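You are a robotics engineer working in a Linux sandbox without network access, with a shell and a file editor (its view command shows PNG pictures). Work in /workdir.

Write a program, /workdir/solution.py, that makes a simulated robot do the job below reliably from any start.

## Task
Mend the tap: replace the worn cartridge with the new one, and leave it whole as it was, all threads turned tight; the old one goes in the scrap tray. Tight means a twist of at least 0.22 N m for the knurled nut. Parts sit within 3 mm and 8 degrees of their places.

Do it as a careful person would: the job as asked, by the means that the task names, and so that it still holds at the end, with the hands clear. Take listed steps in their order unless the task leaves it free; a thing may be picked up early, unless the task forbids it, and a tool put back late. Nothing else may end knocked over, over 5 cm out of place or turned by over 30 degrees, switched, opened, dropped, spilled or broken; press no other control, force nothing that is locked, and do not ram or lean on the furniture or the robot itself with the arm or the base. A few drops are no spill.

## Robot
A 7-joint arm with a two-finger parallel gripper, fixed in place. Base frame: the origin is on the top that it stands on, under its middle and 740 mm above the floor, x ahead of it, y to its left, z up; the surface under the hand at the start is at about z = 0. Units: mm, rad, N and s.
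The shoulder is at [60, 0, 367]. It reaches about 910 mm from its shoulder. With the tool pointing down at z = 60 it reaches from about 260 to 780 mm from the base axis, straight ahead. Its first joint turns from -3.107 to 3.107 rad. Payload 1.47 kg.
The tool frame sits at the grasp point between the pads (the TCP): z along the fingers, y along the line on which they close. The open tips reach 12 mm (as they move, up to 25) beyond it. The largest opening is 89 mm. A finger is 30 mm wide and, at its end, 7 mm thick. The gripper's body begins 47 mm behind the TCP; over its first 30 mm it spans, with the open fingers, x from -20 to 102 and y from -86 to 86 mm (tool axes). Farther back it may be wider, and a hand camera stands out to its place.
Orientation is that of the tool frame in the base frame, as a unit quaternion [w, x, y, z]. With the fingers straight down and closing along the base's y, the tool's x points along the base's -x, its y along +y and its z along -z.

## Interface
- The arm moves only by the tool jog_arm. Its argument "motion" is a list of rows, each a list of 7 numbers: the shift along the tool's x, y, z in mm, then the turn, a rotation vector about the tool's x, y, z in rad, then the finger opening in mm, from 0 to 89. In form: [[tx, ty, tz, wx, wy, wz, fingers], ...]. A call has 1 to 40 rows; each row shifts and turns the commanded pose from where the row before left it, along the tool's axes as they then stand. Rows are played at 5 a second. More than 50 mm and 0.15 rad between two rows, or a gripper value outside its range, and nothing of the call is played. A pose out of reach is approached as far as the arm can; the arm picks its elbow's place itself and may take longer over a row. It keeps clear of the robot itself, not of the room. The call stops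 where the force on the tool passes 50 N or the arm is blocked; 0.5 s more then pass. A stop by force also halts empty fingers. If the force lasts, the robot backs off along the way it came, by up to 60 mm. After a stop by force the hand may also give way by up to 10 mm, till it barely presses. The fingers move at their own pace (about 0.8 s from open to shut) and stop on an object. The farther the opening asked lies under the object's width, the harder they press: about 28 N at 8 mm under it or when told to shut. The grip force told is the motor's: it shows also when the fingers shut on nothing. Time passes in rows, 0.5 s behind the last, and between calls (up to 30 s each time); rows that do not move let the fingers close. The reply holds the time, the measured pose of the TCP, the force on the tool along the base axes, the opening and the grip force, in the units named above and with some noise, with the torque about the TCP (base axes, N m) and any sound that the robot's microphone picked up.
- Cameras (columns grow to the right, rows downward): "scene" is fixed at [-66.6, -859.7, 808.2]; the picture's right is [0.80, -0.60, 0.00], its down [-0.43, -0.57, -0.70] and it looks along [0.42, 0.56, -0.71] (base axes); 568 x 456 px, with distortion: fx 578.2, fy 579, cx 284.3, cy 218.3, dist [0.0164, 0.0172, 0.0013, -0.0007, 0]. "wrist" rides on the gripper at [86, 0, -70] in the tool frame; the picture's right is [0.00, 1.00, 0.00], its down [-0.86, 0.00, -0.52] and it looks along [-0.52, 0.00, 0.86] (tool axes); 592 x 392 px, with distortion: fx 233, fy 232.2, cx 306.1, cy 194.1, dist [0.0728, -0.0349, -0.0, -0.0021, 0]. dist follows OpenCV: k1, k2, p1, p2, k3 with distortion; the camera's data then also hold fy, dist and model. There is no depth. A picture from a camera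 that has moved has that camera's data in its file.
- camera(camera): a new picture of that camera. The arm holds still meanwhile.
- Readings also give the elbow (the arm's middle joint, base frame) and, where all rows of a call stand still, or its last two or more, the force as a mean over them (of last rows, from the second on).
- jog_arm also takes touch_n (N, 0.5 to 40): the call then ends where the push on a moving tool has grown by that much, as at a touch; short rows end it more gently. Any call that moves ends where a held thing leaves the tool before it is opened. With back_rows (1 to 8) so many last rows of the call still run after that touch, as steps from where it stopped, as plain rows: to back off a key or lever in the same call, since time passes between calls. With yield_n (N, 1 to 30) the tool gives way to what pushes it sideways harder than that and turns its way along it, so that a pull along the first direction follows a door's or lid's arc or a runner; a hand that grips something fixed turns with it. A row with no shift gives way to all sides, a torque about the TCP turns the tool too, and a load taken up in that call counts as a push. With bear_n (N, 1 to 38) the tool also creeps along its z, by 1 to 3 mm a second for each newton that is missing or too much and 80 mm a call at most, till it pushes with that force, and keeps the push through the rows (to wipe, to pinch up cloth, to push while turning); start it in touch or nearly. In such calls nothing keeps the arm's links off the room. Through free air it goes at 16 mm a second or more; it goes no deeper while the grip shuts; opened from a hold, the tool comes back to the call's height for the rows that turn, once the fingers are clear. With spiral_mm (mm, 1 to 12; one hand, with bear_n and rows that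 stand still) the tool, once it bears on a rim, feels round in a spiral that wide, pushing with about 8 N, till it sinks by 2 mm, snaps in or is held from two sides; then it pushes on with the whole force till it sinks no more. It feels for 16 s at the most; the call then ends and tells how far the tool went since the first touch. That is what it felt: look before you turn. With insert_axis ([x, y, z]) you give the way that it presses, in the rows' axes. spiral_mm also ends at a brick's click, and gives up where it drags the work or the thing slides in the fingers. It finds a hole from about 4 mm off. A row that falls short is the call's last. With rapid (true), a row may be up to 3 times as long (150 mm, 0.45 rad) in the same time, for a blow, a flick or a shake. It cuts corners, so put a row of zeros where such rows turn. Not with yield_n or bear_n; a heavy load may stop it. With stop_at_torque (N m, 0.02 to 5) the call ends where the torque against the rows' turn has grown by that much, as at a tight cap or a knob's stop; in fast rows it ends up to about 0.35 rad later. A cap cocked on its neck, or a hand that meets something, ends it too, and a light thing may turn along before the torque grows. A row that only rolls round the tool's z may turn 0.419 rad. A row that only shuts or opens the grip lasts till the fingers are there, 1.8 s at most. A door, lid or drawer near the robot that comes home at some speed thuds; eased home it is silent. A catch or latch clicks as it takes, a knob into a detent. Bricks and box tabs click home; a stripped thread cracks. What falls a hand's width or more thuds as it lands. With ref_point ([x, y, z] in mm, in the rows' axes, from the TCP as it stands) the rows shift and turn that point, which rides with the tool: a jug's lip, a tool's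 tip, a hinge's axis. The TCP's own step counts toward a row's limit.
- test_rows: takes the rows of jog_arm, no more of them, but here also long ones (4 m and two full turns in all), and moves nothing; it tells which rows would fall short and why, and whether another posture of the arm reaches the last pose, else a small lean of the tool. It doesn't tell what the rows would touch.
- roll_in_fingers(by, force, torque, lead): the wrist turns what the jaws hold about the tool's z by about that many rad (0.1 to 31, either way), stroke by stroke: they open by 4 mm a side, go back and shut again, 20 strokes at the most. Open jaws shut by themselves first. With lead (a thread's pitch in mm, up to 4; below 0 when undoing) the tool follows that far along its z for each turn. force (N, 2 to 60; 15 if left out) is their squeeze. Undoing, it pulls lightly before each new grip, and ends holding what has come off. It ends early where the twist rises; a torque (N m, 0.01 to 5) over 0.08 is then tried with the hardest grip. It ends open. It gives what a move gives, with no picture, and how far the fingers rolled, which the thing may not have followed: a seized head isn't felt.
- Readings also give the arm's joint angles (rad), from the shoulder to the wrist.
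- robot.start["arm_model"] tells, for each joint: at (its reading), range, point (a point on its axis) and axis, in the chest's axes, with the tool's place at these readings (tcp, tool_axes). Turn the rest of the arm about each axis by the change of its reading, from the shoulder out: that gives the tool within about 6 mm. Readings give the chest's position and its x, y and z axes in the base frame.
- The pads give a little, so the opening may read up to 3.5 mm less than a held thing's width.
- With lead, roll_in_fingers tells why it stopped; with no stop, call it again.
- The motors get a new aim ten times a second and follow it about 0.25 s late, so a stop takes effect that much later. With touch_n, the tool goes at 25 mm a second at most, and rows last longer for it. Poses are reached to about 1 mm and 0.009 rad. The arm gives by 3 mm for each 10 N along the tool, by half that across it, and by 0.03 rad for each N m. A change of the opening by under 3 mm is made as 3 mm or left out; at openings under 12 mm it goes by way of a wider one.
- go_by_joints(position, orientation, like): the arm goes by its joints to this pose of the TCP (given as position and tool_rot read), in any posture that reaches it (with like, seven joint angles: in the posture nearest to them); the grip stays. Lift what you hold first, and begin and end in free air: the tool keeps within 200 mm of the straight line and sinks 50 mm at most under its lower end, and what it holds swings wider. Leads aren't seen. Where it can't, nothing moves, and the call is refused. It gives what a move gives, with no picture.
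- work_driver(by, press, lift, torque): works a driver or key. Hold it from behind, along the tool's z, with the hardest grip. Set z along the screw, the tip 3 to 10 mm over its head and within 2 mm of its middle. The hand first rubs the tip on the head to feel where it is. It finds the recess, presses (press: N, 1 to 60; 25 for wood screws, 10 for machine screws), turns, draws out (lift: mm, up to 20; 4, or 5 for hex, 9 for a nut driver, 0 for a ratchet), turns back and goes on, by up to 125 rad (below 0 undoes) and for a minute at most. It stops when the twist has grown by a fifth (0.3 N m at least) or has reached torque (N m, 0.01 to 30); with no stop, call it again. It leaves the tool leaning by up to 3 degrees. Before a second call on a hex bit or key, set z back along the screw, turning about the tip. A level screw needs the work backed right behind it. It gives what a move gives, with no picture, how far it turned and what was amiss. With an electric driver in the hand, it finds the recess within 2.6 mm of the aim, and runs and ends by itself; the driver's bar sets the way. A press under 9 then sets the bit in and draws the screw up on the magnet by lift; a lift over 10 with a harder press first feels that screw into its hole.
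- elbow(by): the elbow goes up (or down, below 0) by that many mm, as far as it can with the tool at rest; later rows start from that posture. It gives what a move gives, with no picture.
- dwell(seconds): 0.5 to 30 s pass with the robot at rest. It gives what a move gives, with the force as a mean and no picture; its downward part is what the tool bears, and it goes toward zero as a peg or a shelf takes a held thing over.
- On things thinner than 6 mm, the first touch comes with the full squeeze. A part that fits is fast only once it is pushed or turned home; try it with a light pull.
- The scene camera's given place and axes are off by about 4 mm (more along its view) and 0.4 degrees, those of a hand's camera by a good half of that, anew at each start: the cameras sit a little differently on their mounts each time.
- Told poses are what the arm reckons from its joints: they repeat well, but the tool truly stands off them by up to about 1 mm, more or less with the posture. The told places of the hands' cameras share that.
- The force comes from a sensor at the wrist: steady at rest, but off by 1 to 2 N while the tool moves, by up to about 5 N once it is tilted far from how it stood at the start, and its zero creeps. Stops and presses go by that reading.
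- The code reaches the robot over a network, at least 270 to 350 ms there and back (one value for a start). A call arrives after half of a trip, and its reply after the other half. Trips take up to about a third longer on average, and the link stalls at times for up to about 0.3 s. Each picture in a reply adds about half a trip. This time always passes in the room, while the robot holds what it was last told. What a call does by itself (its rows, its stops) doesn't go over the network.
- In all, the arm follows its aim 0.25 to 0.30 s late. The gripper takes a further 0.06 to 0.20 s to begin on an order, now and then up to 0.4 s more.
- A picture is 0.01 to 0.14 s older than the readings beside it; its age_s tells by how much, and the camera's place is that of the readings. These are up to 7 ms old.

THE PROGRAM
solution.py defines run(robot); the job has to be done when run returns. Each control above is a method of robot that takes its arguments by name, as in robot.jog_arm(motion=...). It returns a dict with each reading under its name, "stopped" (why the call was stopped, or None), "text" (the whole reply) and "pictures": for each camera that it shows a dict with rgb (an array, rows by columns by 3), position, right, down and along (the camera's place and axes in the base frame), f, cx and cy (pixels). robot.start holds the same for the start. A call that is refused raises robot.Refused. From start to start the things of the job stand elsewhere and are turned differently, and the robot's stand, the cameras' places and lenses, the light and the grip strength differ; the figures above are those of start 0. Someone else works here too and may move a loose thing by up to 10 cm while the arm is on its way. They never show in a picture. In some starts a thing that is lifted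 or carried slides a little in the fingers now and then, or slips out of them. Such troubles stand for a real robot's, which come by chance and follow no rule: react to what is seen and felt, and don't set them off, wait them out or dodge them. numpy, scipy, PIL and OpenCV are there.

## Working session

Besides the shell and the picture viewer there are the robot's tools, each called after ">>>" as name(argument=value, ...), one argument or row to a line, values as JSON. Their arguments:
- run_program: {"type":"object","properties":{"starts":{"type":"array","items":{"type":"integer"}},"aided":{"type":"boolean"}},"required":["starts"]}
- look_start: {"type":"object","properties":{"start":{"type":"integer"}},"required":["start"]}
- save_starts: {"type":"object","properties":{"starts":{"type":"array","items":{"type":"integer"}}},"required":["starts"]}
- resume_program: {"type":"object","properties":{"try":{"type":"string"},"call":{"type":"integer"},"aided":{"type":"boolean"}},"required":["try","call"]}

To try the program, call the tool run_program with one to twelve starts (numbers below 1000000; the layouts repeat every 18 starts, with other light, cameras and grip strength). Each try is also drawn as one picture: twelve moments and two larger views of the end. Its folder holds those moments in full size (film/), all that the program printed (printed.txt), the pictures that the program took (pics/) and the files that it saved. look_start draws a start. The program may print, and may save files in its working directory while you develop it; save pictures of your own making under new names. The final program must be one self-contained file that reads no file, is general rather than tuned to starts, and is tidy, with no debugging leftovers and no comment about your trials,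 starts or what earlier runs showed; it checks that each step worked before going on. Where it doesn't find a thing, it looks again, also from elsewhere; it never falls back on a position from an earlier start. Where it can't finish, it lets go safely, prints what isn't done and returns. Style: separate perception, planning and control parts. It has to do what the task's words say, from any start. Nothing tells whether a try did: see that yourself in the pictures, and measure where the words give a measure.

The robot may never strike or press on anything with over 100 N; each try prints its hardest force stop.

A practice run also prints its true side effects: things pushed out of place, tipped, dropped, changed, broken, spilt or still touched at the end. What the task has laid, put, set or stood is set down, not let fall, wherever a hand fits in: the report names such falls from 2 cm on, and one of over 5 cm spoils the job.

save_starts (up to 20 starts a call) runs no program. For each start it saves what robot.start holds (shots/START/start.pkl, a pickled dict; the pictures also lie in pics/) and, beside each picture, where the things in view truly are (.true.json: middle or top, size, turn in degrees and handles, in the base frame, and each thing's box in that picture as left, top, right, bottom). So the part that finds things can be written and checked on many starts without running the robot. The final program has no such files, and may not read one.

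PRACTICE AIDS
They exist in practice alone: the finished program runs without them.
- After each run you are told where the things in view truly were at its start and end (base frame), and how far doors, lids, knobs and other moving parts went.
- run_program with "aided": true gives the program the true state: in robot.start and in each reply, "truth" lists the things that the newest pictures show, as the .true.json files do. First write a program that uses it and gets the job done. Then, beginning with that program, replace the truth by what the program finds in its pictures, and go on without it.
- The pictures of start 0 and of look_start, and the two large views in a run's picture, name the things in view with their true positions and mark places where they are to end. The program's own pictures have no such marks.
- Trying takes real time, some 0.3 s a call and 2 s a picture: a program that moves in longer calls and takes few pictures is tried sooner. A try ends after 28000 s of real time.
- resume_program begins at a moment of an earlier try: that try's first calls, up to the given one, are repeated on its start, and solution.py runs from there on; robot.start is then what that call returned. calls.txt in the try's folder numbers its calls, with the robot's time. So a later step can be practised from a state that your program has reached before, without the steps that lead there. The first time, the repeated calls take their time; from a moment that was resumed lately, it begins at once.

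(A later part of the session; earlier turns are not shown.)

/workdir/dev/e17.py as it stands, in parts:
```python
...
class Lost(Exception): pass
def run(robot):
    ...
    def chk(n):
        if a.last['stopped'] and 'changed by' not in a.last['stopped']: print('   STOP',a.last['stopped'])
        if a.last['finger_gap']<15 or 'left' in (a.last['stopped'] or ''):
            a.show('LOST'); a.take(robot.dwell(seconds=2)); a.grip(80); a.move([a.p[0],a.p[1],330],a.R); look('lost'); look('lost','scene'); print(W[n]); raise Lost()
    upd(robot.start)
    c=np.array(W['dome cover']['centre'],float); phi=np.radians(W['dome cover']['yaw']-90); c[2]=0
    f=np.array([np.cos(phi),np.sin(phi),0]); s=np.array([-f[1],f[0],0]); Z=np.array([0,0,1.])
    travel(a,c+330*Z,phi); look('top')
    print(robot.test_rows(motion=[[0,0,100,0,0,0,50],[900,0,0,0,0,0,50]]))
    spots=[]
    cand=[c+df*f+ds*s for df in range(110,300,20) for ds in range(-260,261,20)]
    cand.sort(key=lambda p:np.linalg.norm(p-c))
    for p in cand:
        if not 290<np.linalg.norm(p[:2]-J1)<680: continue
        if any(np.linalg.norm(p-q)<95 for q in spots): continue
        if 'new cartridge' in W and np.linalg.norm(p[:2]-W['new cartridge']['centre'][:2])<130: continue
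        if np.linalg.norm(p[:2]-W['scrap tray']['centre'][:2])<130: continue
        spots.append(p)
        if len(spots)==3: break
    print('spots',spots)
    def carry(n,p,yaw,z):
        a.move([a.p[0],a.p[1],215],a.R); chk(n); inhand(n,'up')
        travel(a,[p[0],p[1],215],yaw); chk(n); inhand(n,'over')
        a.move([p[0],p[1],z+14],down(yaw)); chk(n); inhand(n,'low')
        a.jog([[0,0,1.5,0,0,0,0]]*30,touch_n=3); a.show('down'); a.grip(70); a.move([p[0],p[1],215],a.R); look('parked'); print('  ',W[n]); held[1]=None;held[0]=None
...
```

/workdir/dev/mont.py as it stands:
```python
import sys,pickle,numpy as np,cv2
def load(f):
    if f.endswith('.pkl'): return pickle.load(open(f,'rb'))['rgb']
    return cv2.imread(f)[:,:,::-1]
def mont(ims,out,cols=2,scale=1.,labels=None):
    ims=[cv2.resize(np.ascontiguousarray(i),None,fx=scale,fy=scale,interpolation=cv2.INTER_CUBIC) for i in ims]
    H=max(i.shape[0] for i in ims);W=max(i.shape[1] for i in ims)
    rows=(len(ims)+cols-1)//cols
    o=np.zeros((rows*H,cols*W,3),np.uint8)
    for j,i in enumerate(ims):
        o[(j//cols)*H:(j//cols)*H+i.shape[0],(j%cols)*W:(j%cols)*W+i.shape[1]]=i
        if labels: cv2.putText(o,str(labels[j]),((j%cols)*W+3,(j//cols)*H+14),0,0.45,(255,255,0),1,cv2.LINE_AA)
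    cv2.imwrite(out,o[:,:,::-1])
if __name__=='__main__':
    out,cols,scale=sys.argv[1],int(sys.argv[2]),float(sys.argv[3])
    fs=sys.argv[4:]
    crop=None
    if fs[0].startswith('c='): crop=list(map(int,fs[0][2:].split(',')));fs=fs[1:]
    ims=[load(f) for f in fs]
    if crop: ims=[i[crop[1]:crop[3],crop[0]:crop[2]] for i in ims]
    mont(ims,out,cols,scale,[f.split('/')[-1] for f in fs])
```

```bash
cd /workdir; cut -c1-210 runs/018_start2/printed.txt | sed -n 2,50p; ls runs/018_start2
```

```text
spots [array([307.64971157, 286.21320344,   0.        ]), array([236.93903346, 356.92388155,   0.        ]), array([194.51262658, 257.92893219,   0.        ])]
   grip tap handle rel [28.   0.8 14.2] yaw 0 tilt 0 gap 39.7 27.7 t 16.3
   HEARD pop t 20.1
   up tap handle rel [28.3  0.9 13.1] yaw 0 tilt 0 gap 39.7 28.0 t 21.3
   over tap handle rel [27.9  0.3 13.5] yaw 0 tilt 0 gap 39.7 27.4 t 23.5
   low tap handle rel [28.1 -0.4 14.2] yaw 0 tilt 0 gap 39.7 27.2 t 25.8
down t 29.1 p [309.0, 287.1, 30.0] yaw 135.0 F [0.2, 0.5, 0.2] T [-0.02, 0.03, -0.01] gap 39.7 27.9 j7 -1.799 stop stopped in row 10: the force on the tool changed by as much  
   {'name': 'tap handle', 'centre': [289.0, 307.0, 16.0], 'size': [40.0, 95.0, 32.0], 'yaw': -135.0, 'tilt': 0, 'foot_top_z': [0.0, 32.0]}
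   grip dome cover rel [-0.3  0.1 13.1] yaw 0 tilt 0 gap 52.5 28.2 t 47.2
   HEARD pop t 51.0
   up dome cover rel [-0.6  0.  12.6] yaw 0 tilt 0 gap 52.5 28.3 t 52.2
   over dome cover rel [-0.2 -0.4 13.4] yaw 0 tilt 0 gap 52.5 27.6 t 54.7
   MOVED tap handle [289.0, 307.0, 16.0] -135.0 -> [286.0, 310.0, 13.0] -136.0 18 t None
   low dome cover rel [ 0.2  0.2 12.8] yaw 0 tilt 0 gap 52.5 27.4 t 57.1
down t 59.6 p [238.0, 357.1, 36.5] yaw 135.1 F [0.3, 0.3, 0.6] T [-0.03, 0.0, -0.01] gap 52.5 27.5 j7 -1.463 stop stopped in row 6: the force on the tool changed by as much a 
   {'name': 'dome cover', 'centre': [236.0, 359.0, 19.0], 'size': [53.0, 53.0, 28.0], 'yaw': -135.0, 'tilt': 11, 'foot_top_z': [0.0, 37.0]}
roll t 104.6 p [441.8, 265.1, 121.7] yaw 135.0 F [0.0, 0.3, -0.2] T [-0.05, 0.0, -0.02] gap 68.5 0.1 j7 -1.487 stop  
roll t 139.4 p [441.9, 264.8, 123.6] yaw 134.7 F [0.1, 0.4, 0.1] T [-0.07, 0.01, -0.02] gap 69.4 0.0 j7 -1.473 stop  
roll t 175.9 p [441.5, 265.4, 124.4] yaw 134.7 F [0.0, 0.4, 0.0] T [-0.06, -0.01, -0.02] gap 69.4 0.0 j7 -1.44 stop  
roll t 195.8 p [440.8, 264.7, 129.8] yaw -125.3 F [0.1, 0.3, -0.5] T [-0.05, 0.02, -0.02] gap 46.1 27.8 j7 -2.99 stop it has come off its thread and is still held 
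   up knurled nut rel [-1.   0.2 20.2] yaw -180 tilt 2 gap 46.1 28.1 t 197.2
   over knurled nut rel [-1.  -0.2 20.6] yaw -180 tilt 1 gap 46.1 28.4 t 199.9
   low knurled nut rel [-0.6  0.5 20.4] yaw 180 tilt 1 gap 46.1 27.4 t 202.6
down t 206.2 p [195.7, 259.6, 28.6] yaw -171.7 F [0.2, 0.2, 0.0] T [-0.04, 0.02, -0.02] gap 46.1 27.8 j7 -3.067 stop stopped in row 11: the force on the tool changed by as much  
   {'name': 'knurled nut', 'centre': [197.0, 260.0, 8.0], 'size': [46.0, 46.0, 16.0], 'yaw': 98.0, 'tilt': 0, 'foot_top_z': [0.0, 16.0]}
   grip worn cartridge rel [ 0.6  0.3 29.3] yaw 0 tilt 0 gap 24.0 28.1 t 224.9
   up worn cartridge rel [ 0.6 -0.2 30. ] yaw 0 tilt 0 gap 24.0 28.3 t 228.3
   over worn cartridge rel [ 0.7  0.2 29.5] yaw 0 tilt 0 gap 24.0 27.5 t 231.8
   low worn cartridge rel [-0.  -0.8 29.4] yaw 0 tilt 0 gap 24.0 27.9 t 234.1
down t 238.1 p [560.6, 487.4, 66.5] yaw 134.8 F [0.1, -0.2, 0.9] T [-0.06, 0.02, -0.02] gap 24.0 28.3 j7 -1.855 stop stopped in row 13: the force on the tool changed by as much  
   {'name': 'worn cartridge', 'centre': [560.0, 487.0, 37.0], 'size': [33.0, 36.0, 66.0], 'yaw': -135.0, 'tilt': 0, 'foot_top_z': [4.0, 70.0]}
   grip knurled nut rel [ 0.7  0.3 19.2] yaw 180 tilt 0 gap 46.1 28.3 t 255.4
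   up knurled nut rel [ 0.5  0.  19.4] yaw -180 tilt 0 gap 46.1 27.8 t 258.2
   over knurled nut rel [ 0.7 -0.2 19.2] yaw -180 tilt 0 gap 46.1 27.5 t 259.8
   low knurled nut rel [ 0.  -0.1 18.7] yaw 180 tilt 0 gap 46.1 28.5 t 262.5
down t 266.2 p [195.1, 259.2, 27.2] yaw -171.7 F [0.1, -0.3, 1.6] T [-0.03, 0.02, -0.02] gap 46.1 27.6 j7 -3.068 stop stopped in row 12: the force on the tool changed by as much  
   {'name': 'knurled nut', 'centre': [195.0, 258.0, 8.0], 'size': [46.0, 46.0, 16.0], 'yaw': 98.0, 'tilt': 0, 'foot_top_z': [0.0, 16.0]}
   grip dome cover rel [-1.1  0.7  8.5] yaw -52 tilt 11 gap 55.7 27.5 t 282.4
   MOVED tap handle [287.0, 312.0, 12.0] -140.0 -> [291.0, 308.0, 16.0] -141.0 0 t None
   up dome cover rel [-1.3  0.6  8.8] yaw -52 tilt 11 gap 55.7 27.6 t 284.7
   over dome cover rel [-0.8  0.7  8.7] yaw -52 tilt 11 gap 55.7 27.3 t 286.3
   low dome cover rel [0.1 0.4 8.6] yaw -52 tilt 11 gap 55.7 27.9 t 288.6
down t 292.3 p [237.1, 357.0, 27.5] yaw -169.9 F [-0.2, 0.2, 0.8] T [-0.04, -0.03, -0.02] gap 55.7 28.0 j7 -2.923 stop stopped in row 12: the force on the tool changed by as much  
   MOVED tap handle [290.0, 309.0, 15.0] -142.0 -> [288.0, 312.0, 12.0] -142.0 24 t None
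   {'name': 'dome cover', 'centre': [238.0, 358.0, 19.0], 'size': [53.0, 53.0, 28.0], 'yaw': -132.0, 'tilt': 11, 'foot_top_z': [0.0, 38.0]}
   grip tap handle rel [28.  -0.6 17.1] yaw 0 tilt 24 gap 39.7 27.6 t 311.1
   MOVED dome cover [237.0, 358.0, 19.0] -132.0 -> [234.0, 362.0, 14.0] -130.0 0 t None
   up tap handle rel [27.9  0.6 17.6] yaw 0 tilt 24 gap 39.7 27.8 t 313.6
   over tap handle rel [27.2 -0.5 16.8] yaw 0 tilt 24 gap 39.7 27.6 t 315.1
01_top.pkl
02_hover.pkl
03_near.pkl
04_open.pkl
05_grip.pkl
06_up.pkl
07_over.pkl
08_low.pkl
09_parked.pkl
10_hover.pkl
11_near.pkl
12_open.pkl
13_grip.pkl
14_up.pkl
15_over.pkl
16_low.pkl
17_parked.pkl
18_nut.pkl
19_up.pkl
20_over.pkl
21_low.pkl
22_parked.pkl
23_hover.pkl
24_near.pkl
25_open.pkl
26_grip.pkl
27_up.pkl
28_over.pkl
29_low.pkl
30_parked.pkl
31_hover.pkl
32_near.pkl
33_open.pkl
34_grip.pkl
35_up.pkl
36_over.pkl
37_low.pkl
38_parked.pkl
39_hover.pkl
40_near.pkl
41_open.pkl
42_grip.pkl
43_up.pkl
44_over.pkl
45_low.pkl
46_parked.pkl
47_hover.pkl
48_near.pkl
49_open.pkl
50_grip.pkl
51_up.pkl
52_over.pkl
53_low.pkl
54_parked.pkl
55_hover.pkl
56_near.pkl
57_open.pkl
58_grip.pkl
59_up.pkl
60_over.pkl
61_low.pkl
62_parked.pkl
calls.txt
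film
film.png
pics
printed.txt
solution.py
```

```bash
cd /workdir; python3 - <<'EOF'
s=open('dev/e17.py').read()
s=s.replace("W['scrap tray']['centre']","W['scrap']['top']")
s=s.replace("    print(robot.test_rows(motion=[[0,0,100,0,0,0,50],[900,0,0,0,0,0,50]]))\n","")
s=s.replace("        if any(np.linalg.norm(p-q)<95 for q in spots): continue\n","        if any(np.linalg.norm(p-q)<100 for q in spots) or (spots and np.linalg.norm(p-spots[0]-60*f)<90): continue\n")
s=s.replace("print(W[n]); raise Lost()","print('FELL',W[n]); raise Lost()")
s="import builtins\n_f=open('log.txt','w')\ndef print(*a): builtins.print(*a,file=_f,flush=True)\n"+s
open('dev/e17.py','w').write(s)
EOF
cat dev/base.py dev/e17.py > solution.py
```

```text
(no output)
```

>>> run_program(
  starts=[5,15,20,22,23,26,28,32,33,38,41,44],
  aided=true,
)

```text
start 5: the program ran to its end; ended at 356 s after 179 calls; force stops 0; side effects: none; picture: runs/019_start5/film.png
truly, at the start (base frame, mm): new cartridge middle [117.0, -524.0, 33.0], turned 123.0 degrees; dome cover middle [325.0, -500.0, 104.0], turned -90.0 degrees; tap handle middle [298.0, -500.0, 138.0], turned -90.0 degrees; scrap top [286.0, -171.0, 4.0], turned -87.0 degrees
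truly, at the end (base frame, mm): new cartridge middle [117.0, -523.0, 33.0], turned 122.0 degrees; dome cover middle [215.0, -620.0, 14.0], turned -90.0 degrees; tap handle middle [188.0, -422.0, 16.0], turned -89.0 degrees; scrap tray middle [286.0, -171.0, 13.0], turned -87.0 degrees

start 15: the program ran to its end; ended at 229 s after 85 calls; force stops 0; side effects: none; picture: runs/019_start15/film.png
truly, at the start (base frame, mm): new cartridge middle [177.0, 298.0, 33.0], turned 72.0 degrees; dome cover middle [325.0, 500.0, 104.0], turned -90.0 degrees; tap handle middle [298.0, 500.0, 138.0], turned -90.0 degrees; scrap top [219.0, 761.0, 4.0], turned -90.0 degrees
truly, at the end (base frame, mm): new cartridge middle [177.0, 298.0, 33.0], turned 72.0 degrees; knurled nut middle [115.0, 601.0, 8.0], turned 121.0 degrees; dome cover middle [215.0, 600.0, 14.0], turned -90.0 degrees; tap handle middle [187.0, 501.0, 16.0], turned -90.0 degrees; worn cartridge middle [323.0, 500.0, 105.0], turned -91.0 degrees; scrap top [219.0, 761.0, 4.0], turned -90.0 degrees; scrap tray middle [219.0, 761.0, 13.0], turned -90.0 degrees; tap leaflet middle [528.0, 814.0, 133.0], turned -74.0 degrees

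start 20: the program ran to its end; ended at 363 s after 176 calls; force stops 0; side effects: none; picture: runs/019_start20/film.png
truly, at the start (base frame, mm): new cartridge middle [366.0, 421.0, 33.0], turned -74.0 degrees; dome cover middle [442.0, 265.0, 104.0], turned -135.0 degrees; tap handle middle [423.0, 285.0, 138.0], turned -135.0 degrees; scrap top [560.0, 487.0, 4.0], turned -163.0 degrees; tap leaflet middle [649.0, 236.0, 133.0], turned -131.0 degrees; scrap tray middle [560.0, 487.0, 13.0], turned -163.0 degrees
truly, at the end (base frame, mm): new cartridge middle [365.0, 420.0, 33.0], turned -74.0 degrees; knurled nut middle [237.0, 442.0, 8.0], turned 104.0 degrees; dome cover middle [196.0, 258.0, 14.0], turned -135.0 degrees; tap handle middle [289.0, 306.0, 16.0], turned -135.0 degrees; worn cartridge middle [559.0, 488.0, 37.0], turned -135.0 degrees; scrap top [560.0, 487.0, 4.0], turned -163.0 degrees; scrap tray middle [560.0, 487.0, 13.0], turned -163.0 degrees; tap leaflet middle [649.0, 236.0, 133.0], turned -131.0 degrees

start 22: the program ran to its end; ended at 316 s after 153 calls; force stops 0; side effects: none; picture: runs/019_start22/film.png
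truly, at the start (base frame, mm): new cartridge middle [272.0, 160.0, 33.0], turned -128.0 degrees; dome cover middle [407.0, 18.0, 104.0], turned -135.0 degrees; tap handle middle [387.0, 37.0, 138.0], turned -135.0 degrees; scrap top [496.0, 285.0, 4.0], turned -172.0 degrees; scrap tray middle [496.0, 285.0, 13.0], turned -172.0 degrees
truly, at the end (base frame, mm): new cartridge middle [272.0, 160.0, 33.0], turned -128.0 degrees; knurled nut middle [373.0, 363.0, 8.0], turned 85.0 degrees; dome cover middle [300.0, 295.0, 14.0], turned -136.0 degrees; tap handle middle [394.0, 200.0, 16.0], turned -136.0 degrees; worn cartridge middle [497.0, 284.0, 37.0], turned -135.0 degrees; scrap top [496.0, 285.0, 4.0], turned -172.0 degrees; scrap tray middle [496.0, 285.0, 13.0], turned -172.0 degrees; tap leaflet middle [736.0, 105.0, 133.0], turned -123.0 degrees

start 23: the program ran to its end; ended at 336 s after 169 calls; force stops 0; side effects: none; picture: runs/019_start23/film.png
truly, at the start (base frame, mm): new cartridge middle [117.0, -524.0, 33.0], turned 123.0 degrees; dome cover middle [325.0, -500.0, 104.0], turned -90.0 degrees; tap handle middle [298.0, -500.0, 138.0], turned -90.0 degrees; scrap top [286.0, -171.0, 4.0], turned -87.0 degrees
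truly, at the end (base frame, mm): new cartridge middle [117.0, -524.0, 33.0], turned 123.0 degrees; knurled nut middle [214.0, -318.0, 8.0], turned -28.0 degrees; dome cover middle [215.0, -619.0, 14.0], turned -89.0 degrees; tap handle middle [186.0, -420.0, 16.0], turned -90.0 degrees; worn cartridge middle [287.0, -172.0, 37.0], turned -90.0 degrees; scrap top [286.0, -171.0, 4.0], turned -87.0 degrees; scrap tray middle [286.0, -171.0, 13.0], turned -87.0 degrees

start 26: the program ran to its end; ended at 355 s after 171 calls; force stops 0; side effects: none; picture: runs/019_start26/film.png
truly, at the start (base frame, mm): new cartridge middle [706.0, 92.0, 33.0], turned -73.0 degrees; dome cover middle [550.0, 275.0, 104.0], turned 0.0 degrees; tap handle middle [550.0, 248.0, 138.0], turned 0.0 degrees; scrap top [297.0, 328.0, 4.0], turned 9.0 degrees
truly, at the end (base frame, mm): new cartridge middle [690.0, 90.0, 33.0], turned -93.0 degrees; knurled nut middle [350.0, 165.0, 8.0], turned 66.0 degrees; dome cover middle [450.0, 165.0, 14.0], turned -1.0 degrees; tap handle middle [552.0, 137.0, 16.0], turned 1.0 degrees

start 28: the program ran to its end; ended at 352 s after 171 calls; force stops 0; side effects: none; picture: runs/019_start28/film.png
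truly, at the start (base frame, mm): new cartridge middle [433.0, 123.0, 33.0], turned 1.0 degrees; dome cover middle [442.0, -18.0, 104.0], turned -135.0 degrees; tap handle middle [423.0, 2.0, 138.0], turned -135.0 degrees; scrap top [618.0, 232.0, 4.0], turned -154.0 degrees
truly, at the end (base frame, mm): new cartridge middle [433.0, 121.0, 33.0], turned 1.0 degrees; knurled nut middle [478.0, 257.0, 8.0], turned 68.0 degrees; dome cover middle [379.0, 243.0, 14.0], turned -135.0 degrees; tap handle middle [290.0, 193.0, 16.0], turned -135.0 degrees; worn cartridge middle [617.0, 233.0, 37.0], turned -135.0 degrees; scrap top [618.0, 232.0, 4.0], turned -154.0 degrees; scrap tray middle [618.0, 232.0, 13.0], turned -154.0 degrees; tap leaflet middle [761.0, 31.0, 133.0], turned -137.0 degrees

start 32: the program ran to its end; ended at 331 s after 158 calls; force stops 0; side effects: none; picture: runs/019_start32/film.png
truly, at the start (base frame, mm): new cartridge middle [278.0, -158.0, 33.0], turned 60.0 degrees; dome cover middle [442.0, -18.0, 104.0], turned -135.0 degrees; tap handle middle [423.0, 2.0, 138.0], turned -135.0 degrees; scrap top [680.0, 165.0, 4.0], turned -119.0 degrees
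truly, at the end (base frame, mm): new cartridge middle [278.0, -158.0, 33.0], turned 60.0 degrees; knurled nut middle [365.0, 201.0, 8.0], turned 70.0 degrees; dome cover middle [435.0, 130.0, 14.0], turned -135.0 degrees; tap handle middle [345.0, 79.0, 16.0], turned -135.0 degrees; worn cartridge middle [680.0, 165.0, 37.0], turned -135.0 degrees; scrap top [680.0, 165.0, 4.0], turned -119.0 degrees; scrap tray middle [680.0, 165.0, 13.0], turned -119.0 degrees; tap leaflet middle [794.0, -3.0, 133.0], turned -131.0 degrees

start 33: the program ran to its end; ended at 337 s after 157 calls; force stops 0; side effects: none; picture: runs/019_start33/film.png
truly, at the start (base frame, mm): new cartridge middle [177.0, 298.0, 33.0], turned 72.0 degrees; dome cover middle [325.0, 500.0, 104.0], turned -90.0 degrees; tap handle middle [298.0, 500.0, 138.0], turned -90.0 degrees; scrap top [219.0, 761.0, 4.0], turned -90.0 degrees
truly, at the end (base frame, mm): new cartridge middle [177.0, 298.0, 33.0], turned 72.0 degrees; knurled nut middle [115.0, 600.0, 8.0], turned 122.0 degrees; dome cover middle [215.0, 600.0, 14.0], turned -91.0 degrees; tap handle middle [154.0, 444.0, 16.0], turned -74.0 degrees; worn cartridge middle [238.0, 637.0, 16.0], turned 32.0 degrees; scrap top [219.0, 761.0, 4.0], turned -90.0 degrees; scrap tray middle [219.0, 761.0, 13.0], turned -90.0 degrees

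start 38: the program ran to its end; ended at 348 s after 166 calls; force stops 0; side effects: none; picture: runs/019_start38/film.png
truly, at the start (base frame, mm): new cartridge middle [366.0, 421.0, 33.0], turned -74.0 degrees; dome cover middle [442.0, 265.0, 104.0], turned -135.0 degrees; tap handle middle [423.0, 285.0, 138.0], turned -135.0 degrees; scrap top [560.0, 487.0, 4.0], turned -163.0 degrees; tool box lid middle [318.0, -247.0, 167.0], turned to -0.0 degrees (shut 0.0, open 105.0); tool box middle [318.0, -247.0, 62.0], turned -135.0 degrees; tap leaflet middle [649.0, 236.0, 133.0], turned -131.0 degrees
truly, at the end (base frame, mm): new cartridge middle [367.0, 420.0, 33.0], turned -74.0 degrees; knurled nut middle [236.0, 441.0, 8.0], turned 104.0 degrees; dome cover middle [195.0, 258.0, 14.0], turned -136.0 degrees; tap handle middle [289.0, 307.0, 16.0], turned -135.0 degrees; worn cartridge middle [560.0, 488.0, 37.0], turned -135.0 degrees; scrap top [560.0, 487.0, 4.0], turned -163.0 degrees; scrap tray middle [560.0, 487.0, 13.0], turned -163.0 degrees; tap leaflet middle [649.0, 236.0, 133.0], turned -131.0 degrees
truly, parts that move: tool box lid turns from 0 (shut) to 105 (open) degrees: -0 at the start, -0 to -0 on the way, -0 at the end

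start 41: the program ran to its end; ended at 65 s after 47 calls; force stops 0; side effects: none; picture: runs/019_start41/film.png
truly, at the start (base frame, mm): new cartridge middle [117.0, -524.0, 33.0], turned 123.0 degrees; dome cover middle [325.0, -500.0, 104.0], turned -90.0 degrees; tap handle middle [298.0, -500.0, 138.0], turned -90.0 degrees; scrap top [286.0, -171.0, 4.0], turned -87.0 degrees; scrap tray middle [286.0, -171.0, 13.0], turned -87.0 degrees
truly, at the end (base frame, mm): new cartridge middle [117.0, -524.0, 33.0], turned 123.0 degrees; knurled nut middle [325.0, -500.0, 100.0], turned -90.0 degrees; dome cover middle [218.0, -601.0, 14.0], turned -89.0 degrees; tap handle middle [188.0, -421.0, 16.0], turned -90.0 degrees; worn cartridge middle [324.0, -500.0, 105.0], turned -90.0 degrees; scrap top [286.0, -171.0, 4.0], turned -87.0 degrees

start 44: the program ran to its end; ended at 376 s after 175 calls; force stops 0; side effects: none; picture: runs/019_start44/film.png
truly, at the start (base frame, mm): new cartridge middle [706.0, 92.0, 33.0], turned -73.0 degrees; dome cover middle [550.0, 275.0, 104.0], turned 0.0 degrees; tap handle middle [550.0, 248.0, 138.0], turned 0.0 degrees; scrap top [297.0, 328.0, 4.0], turned 9.0 degrees
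truly, at the end (base frame, mm): new cartridge middle [705.0, 92.0, 33.0], turned -73.0 degrees; knurled nut middle [350.0, 166.0, 8.0], turned -114.0 degrees; dome cover middle [450.0, 165.0, 14.0], turned 0.0 degrees; tap handle middle [551.0, 139.0, 16.0], turned 0.0 degrees
```

```bash
cd /workdir; cat > dev/slides.py <<'EOF'
import sys,re,numpy as np
for d in sys.argv[1:]:
    print('==',d); last=None
    for l in open(d+'/log.txt'):
        m=re.match(r'\s+(grip|up|over|low) (.*) rel \[(.*)\] yaw (\S+) tilt (\S+) gap (\S+) (\S+) t (\S+)',l)
        if m:
            v=np.array([*map(float,m[3].split()),float(m[4]),float(m[5])])
            if m[1]!='grip' and last and last[0]==m[2]:
                dv=v-last[1]; dv[3]=(dv[3]+180)%360-180
                if np.abs(dv[:3]).max()>2.2 or abs(dv[3])>3 or abs(dv[4])>2: print('   slide',m[1],m[2],dv.round(1),'t',m[8])
            last=(m[2],v)
        elif re.search('MOVED|STOP|LOST|FELL',l): print(l.rstrip()[:170])
EOF
python3 dev/slides.py runs/019*
```

```text
== runs/019_start15
   STOP stopped in row 5: the held thing left the tool; the commanded pose is now the measured one
LOST t 221.5 p [323.6, 499.7, 176.1] yaw 179.9 F [0.1, -0.6, -0.2] T [0.09, 0.01, 0.01] gap 0.0 22.9 j7 -1.738 stop stopped in row 5: the held thing left the tool; the co
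FELL {'name': 'worn cartridge', 'centre': [323.0, 500.0, 105.0], 'size': [33.0, 36.0, 66.0], 'yaw': -91.0, 'tilt': 0, 'foot_top_z': [72.0, 138.0]}
== runs/019_start20
== runs/019_start22
== runs/019_start23
== runs/019_start26
   slide over knurled nut [ 0.1  0.3  4.3  0.  -1. ] t 189.4
   slide low knurled nut [-0.4 -1.4  5.2  0.   0. ] t 259.8
   STOP stopped in row 4: the held thing left the tool; the commanded pose is now the measured one
LOST t 347.3 p [704.8, 92.3, 215.4] yaw 134.4 F [0.0, 0.3, 0.7] T [-0.04, 0.01, -0.01] gap 0.0 16.3 j7 -1.929 stop stopped in row 4: the held thing left the tool; the com
FELL {'name': 'new cartridge', 'centre': [690.0, 90.0, 33.0], 'size': [33.0, 36.0, 66.0], 'yaw': -93.0, 'tilt': 0, 'foot_top_z': [0.0, 66.0]}
== runs/019_start28
   slide low tap handle [-0.5 -0.2  1.7  0.   3. ] t 312.9
== runs/019_start32
== runs/019_start33
   MOVED worn cartridge [231.0, 635.0, 15.0] 25.0 -> [237.0, 637.0, 16.0] 32.0 90 t None
   MOVED tap handle [188.0, 500.0, 16.0] -90.0 -> [155.0, 444.0, 16.0] -75.0 0 t None
LOST t 328.5 p [215.5, 498.8, 214.4] yaw 180.0 F [0.6, 0.4, -0.2] T [-0.06, 0.09, -0.01] gap 0.0 21.3 j7 -1.73 stop
FELL {'name': 'tap handle', 'centre': [154.0, 444.0, 16.0], 'size': [40.0, 95.0, 32.0], 'yaw': -74.0, 'tilt': 0, 'foot_top_z': [0.0, 32.0]}
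== runs/019_start38
== runs/019_start41
   STOP stopped in row 5: the held thing left the tool; the commanded pose is now the measured one
LOST t 57.2 p [216.2, -618.8, 52.8] yaw -179.9 F [0.1, 0.3, 1.3] T [0.0, 0.0, 0.01] gap 16.8 0.1 j7 1.85 stop stopped in row 5: the held thing left the tool; the commande
FELL {'name': 'dome cover', 'centre': [218.0, -601.0, 14.0], 'size': [53.0, 53.0, 28.0], 'yaw': -89.0, 'tilt': 0, 'foot_top_z': [0.0, 28.0]}
== runs/019_start44
== runs/019_start5
```

```bash
cd /workdir; cut -c1-200 runs/019_start33/log.txt | sed -n '24,70p'; ls runs/019_start33 | tail -30 | tr '\n' ' '; tail -8 runs/019_start41/log.txt | cut -c1-200
```

```text
   {'name': 'knurled nut', 'centre': [113.0, 599.0, 8.0], 'size': [46.0, 46.0, 16.0], 'yaw': 121.0, 'tilt': 0, 'foot_top_z': [0.0, 16.0]}
   grip worn cartridge rel [-0.2 -0.2 29.2] yaw 0 tilt 0 gap 24.0 28.1 t 232.3
   up worn cartridge rel [ 0.6  0.8 29.3] yaw 0 tilt 0 gap 24.0 27.7 t 236.7
   over worn cartridge rel [-0.6  0.9 29. ] yaw 0 tilt 0 gap 24.0 27.4 t 239.6
   low worn cartridge rel [ 0.3  0.5 29.4] yaw 0 tilt 0 gap 24.0 27.7 t 241.4
down t 248.8 p [244.5, 694.7, 161.1] yaw 180.0 F [0.8, 0.1, 0.2] T [0.0, 0.1, -0.01] gap 24.0 28.1 j7 -1.724 stop  
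   {'name': 'worn cartridge', 'centre': [232.0, 635.0, 16.0], 'size': [33.0, 36.0, 66.0], 'yaw': 27.0, 'tilt': 90, 'foot_top_z': [-7.0, 39.0]}
   grip knurled nut rel [ 0.3 -0.1 19.3] yaw -180 tilt 0 gap 46.0 27.4 t 264.5
   up knurled nut rel [-0.4  0.9 19. ] yaw -180 tilt 0 gap 46.0 27.5 t 266.9
   over knurled nut rel [ 0.4  0.5 19.8] yaw -180 tilt 0 gap 46.0 27.8 t 268.5
   low knurled nut rel [ 0.1  0.  18.9] yaw -179 tilt 0 gap 46.0 27.6 t 271.0
down t 274.9 p [114.5, 600.0, 27.4] yaw -148.8 F [0.8, 0.0, 0.3] T [-0.02, 0.05, 0.0] gap 46.0 27.8 j7 -1.923 stop stopped in row 12: the force on the tool changed by as much  
   {'name': 'knurled nut', 'centre': [115.0, 600.0, 8.0], 'size': [46.0, 46.0, 16.0], 'yaw': 122.0, 'tilt': 0, 'foot_top_z': [0.0, 16.0]}
   MOVED worn cartridge [231.0, 635.0, 15.0] 25.0 -> [237.0, 637.0, 16.0] 32.0 90 t None
   grip dome cover rel [-0.8 -0.6 12.7] yaw -23 tilt 0 gap 52.4 27.5 t 294.3
   up dome cover rel [-1.2  1.4 11.5] yaw -23 tilt 0 gap 52.4 27.4 t 296.7
   over dome cover rel [-0.8 -0.3 12.8] yaw -23 tilt 0 gap 52.4 27.5 t 299.1
   low dome cover rel [-0.7  0.1 12.7] yaw -22 tilt 0 gap 52.4 27.8 t 301.6
down t 305.6 p [214.3, 599.9, 26.6] yaw -158.5 F [0.3, 0.0, 0.5] T [0.0, 0.04, -0.01] gap 52.4 27.7 j7 -1.941 stop stopped in row 13: the force on the tool changed by as much  
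   {'name': 'dome cover', 'centre': [215.0, 600.0, 14.0], 'size': [53.0, 53.0, 28.0], 'yaw': -91.0, 'tilt': 0, 'foot_top_z': [0.0, 28.0]}
   MOVED tap handle [188.0, 500.0, 16.0] -90.0 -> [155.0, 444.0, 16.0] -75.0 0 t None
   grip tap handle rel [ 61.3 -55.8  13.7] yaw 16 tilt 0 gap 0.0 21.5 t 326.1
LOST t 328.5 p [215.5, 498.8, 214.4] yaw 180.0 F [0.6, 0.4, -0.2] T [-0.06, 0.09, -0.01] gap 0.0 21.3 j7 -1.73 stop  
FELL {'name': 'tap handle', 'centre': [154.0, 444.0, 16.0], 'size': [40.0, 95.0, 32.0], 'yaw': -74.0, 'tilt': 0, 'foot_top_z': [0.0, 32.0]}
30_parked.pkl 31_hover.pkl 32_near.pkl 33_open.pkl 34_grip.pkl 35_up.pkl 36_over.pkl 37_low.pkl 38_parked.pkl 39_hover.pkl 40_near.pkl 41_open.pkl 42_grip.pkl 43_up.pkl 44_over.pkl 45_low.pkl 46_parked.pkl 47_hover.pkl 48_near.pkl 49_open.pkl 50_grip.pkl 51_lost.pkl 52_lost.pkl calls.txt film film.png log.txt pics printed.txt solution.py    {'name': 'tap handle', 'centre': [188.0, -421.0, 16.0], 'size': [40.0, 95.0, 32.0], 'yaw': -90.0, 'tilt': 0, 'foot_top_z': [0.0, 32.0]}
   grip dome cover rel [-0.  -0.3 12.7] yaw 0 tilt 0 gap 52.5 27.6 t 46.5
   HEARD pop t 50.4
   up dome cover rel [-0.2 -0.4 12.7] yaw 0 tilt 0 gap 52.5 27.3 t 51.9
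   over dome cover rel [ 0.4  0.1 12. ] yaw 0 tilt 0 gap 52.5 27.5 t 54.3
   STOP stopped in row 5: the held thing left the tool; the commanded pose is now the measured one
LOST t 57.2 p [216.2, -618.8, 52.8] yaw -179.9 F [0.1, 0.3, 1.3] T [0.0, 0.0, 0.01] gap 16.8 0.1 j7 1.85 stop stopped in row 5: the held thing left the tool; the commande 
FELL {'name': 'dome cover', 'centre': [218.0, -601.0, 14.0], 'size': [53.0, 53.0, 28.0], 'yaw': -89.0, 'tilt': 0, 'foot_top_z': [0.0, 28.0]}
```

```bash
cd /workdir; python3 - <<'EOF'
import sys,glob; sys.path.insert(0,'dev')
from mont import *
ims=[];lab=[]
for r in (5,20,22,26,28,32):
    for k in ('05_grip','13_grip','20_over','26_grip','34_grip','58_grip'):
        f=glob.glob(f'runs/019_start{r}/{k}.pkl')
        if not f: ims.append(np.zeros((230,240,3),np.uint8)); lab.append(''); continue
        ims.append(load(f[0])[150:380,186:426]); lab.append(f'{r} {k}')
mont(ims,'/tmp/m.png',6,1.3,lab)
EOF
```

```text
(no output)
```

View /tmp/m.png

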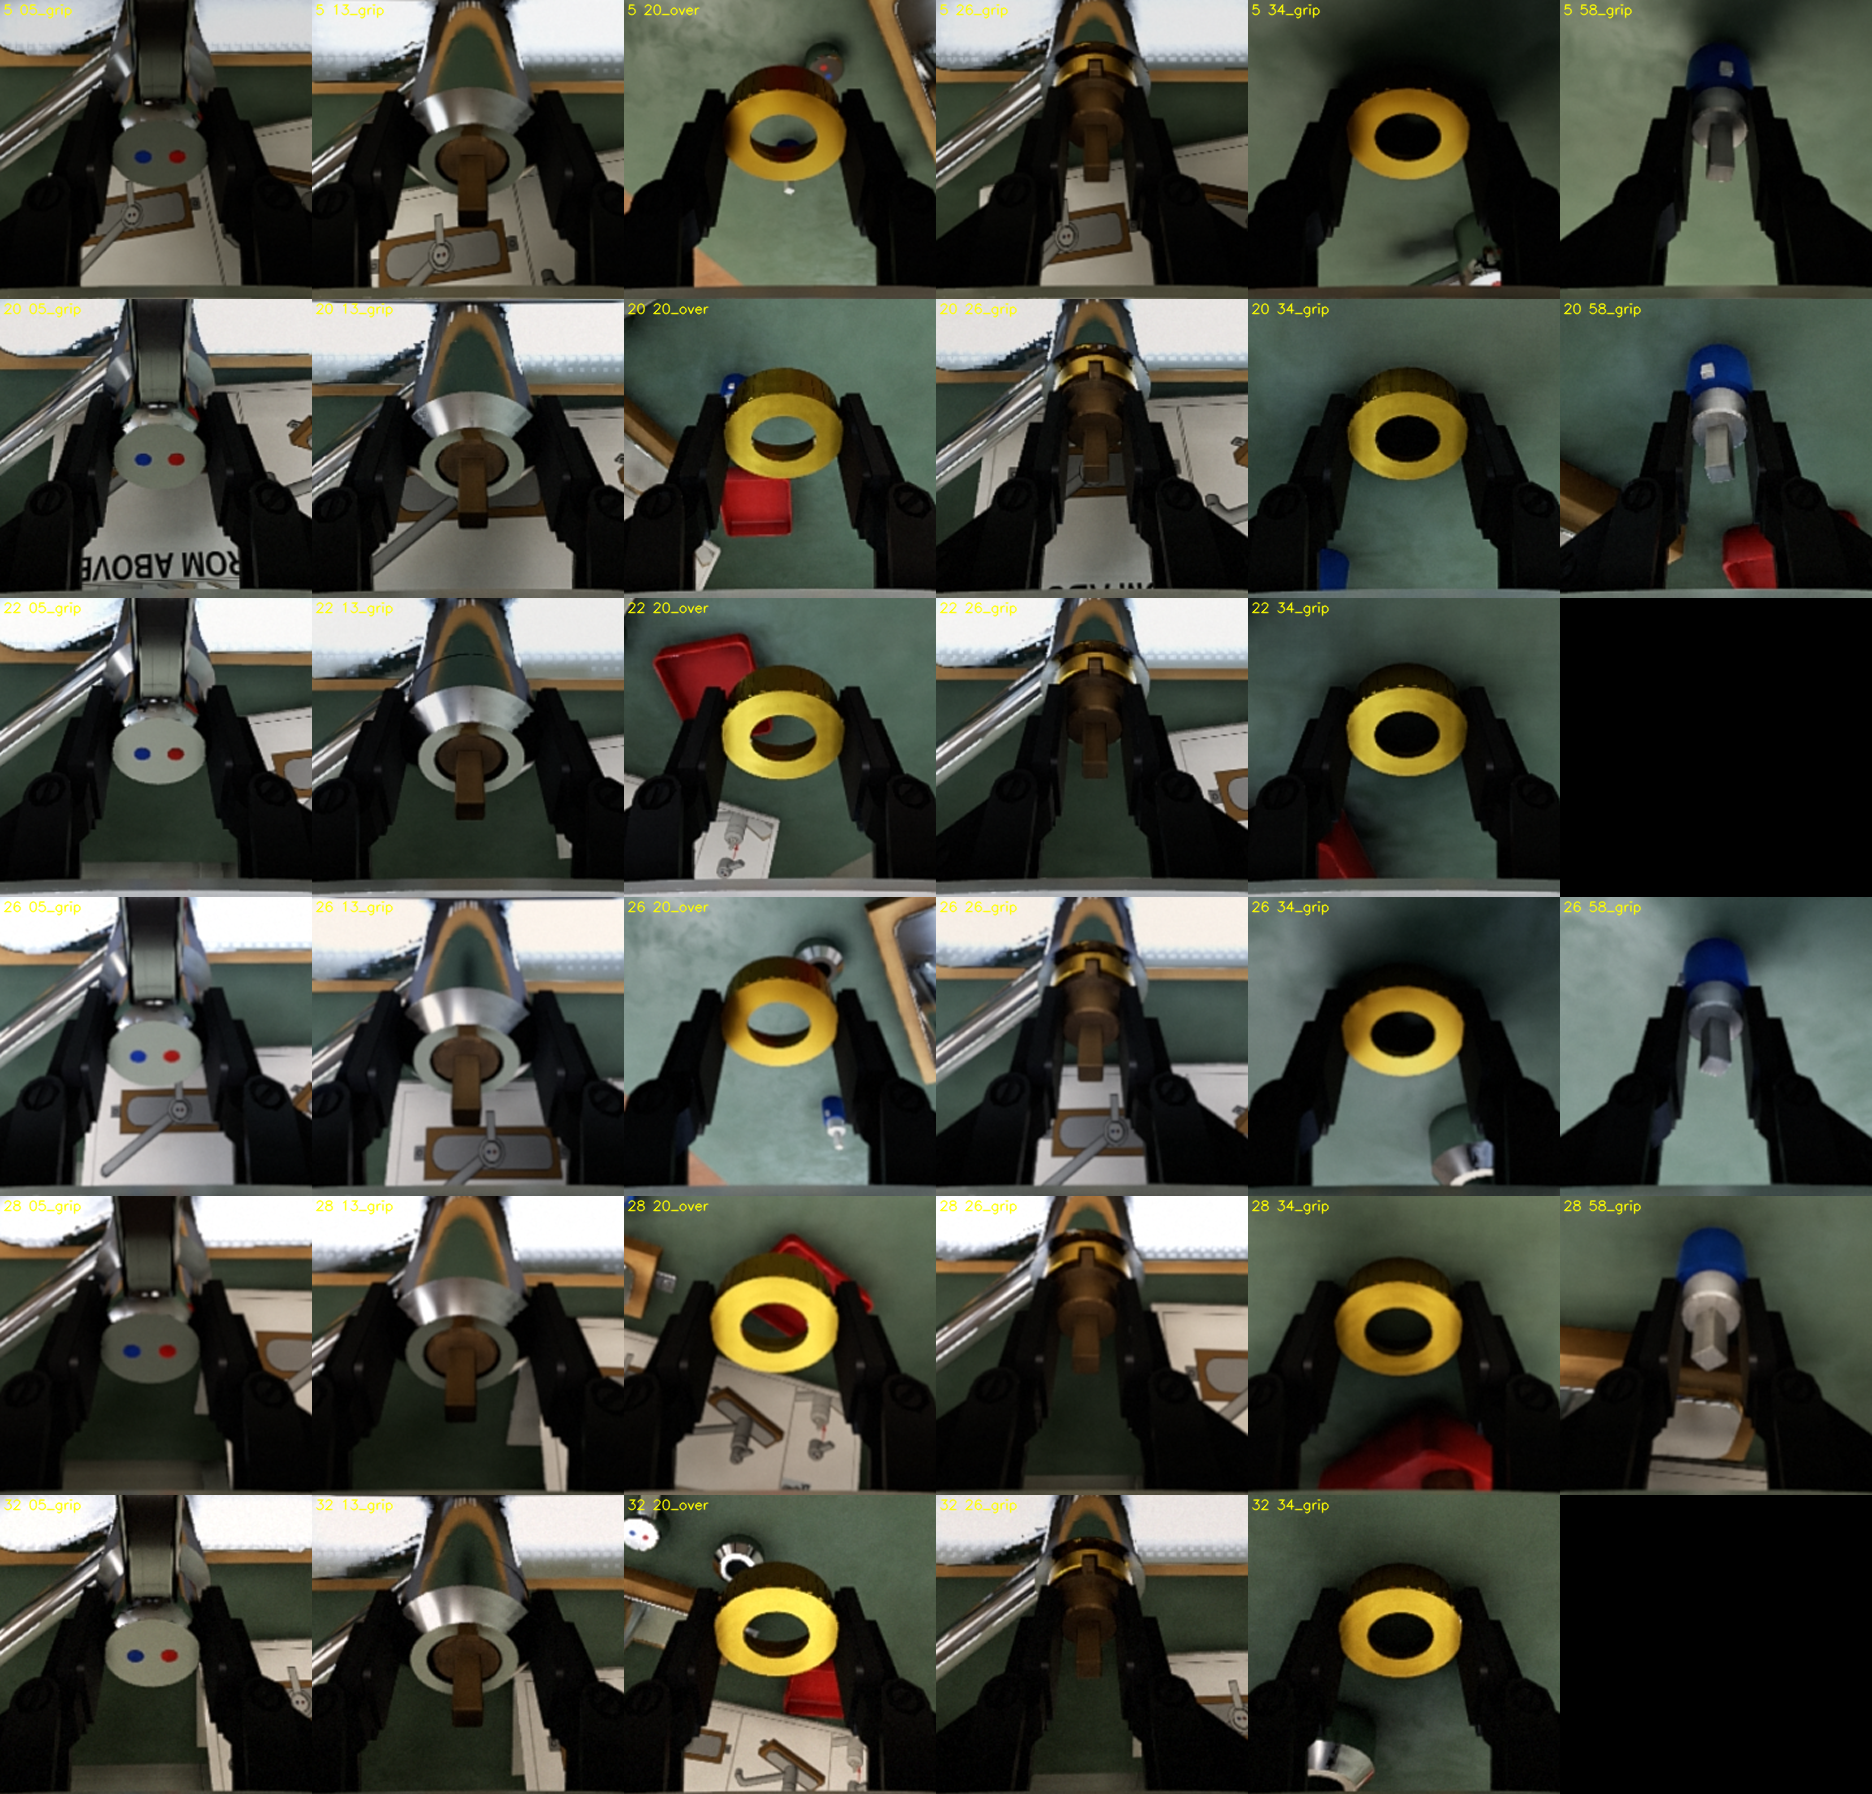

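```bash
cd /workdir; python3 - <<'EOF'
import sys,glob; sys.path.insert(0,'dev')
from mont import *
ims=[];lab=[]
for r in (5,20,26,28,33):
    for k in ('39_hover','40_near','41_open'):
        f=glob.glob(f'runs/019_start{r}/{k}.pkl')
        ims.append(load(f[0])); lab.append(f'{r} {k}')
mont(ims,'/tmp/m.png',3,1.05,lab)
EOF
```

```text
(no output)
```

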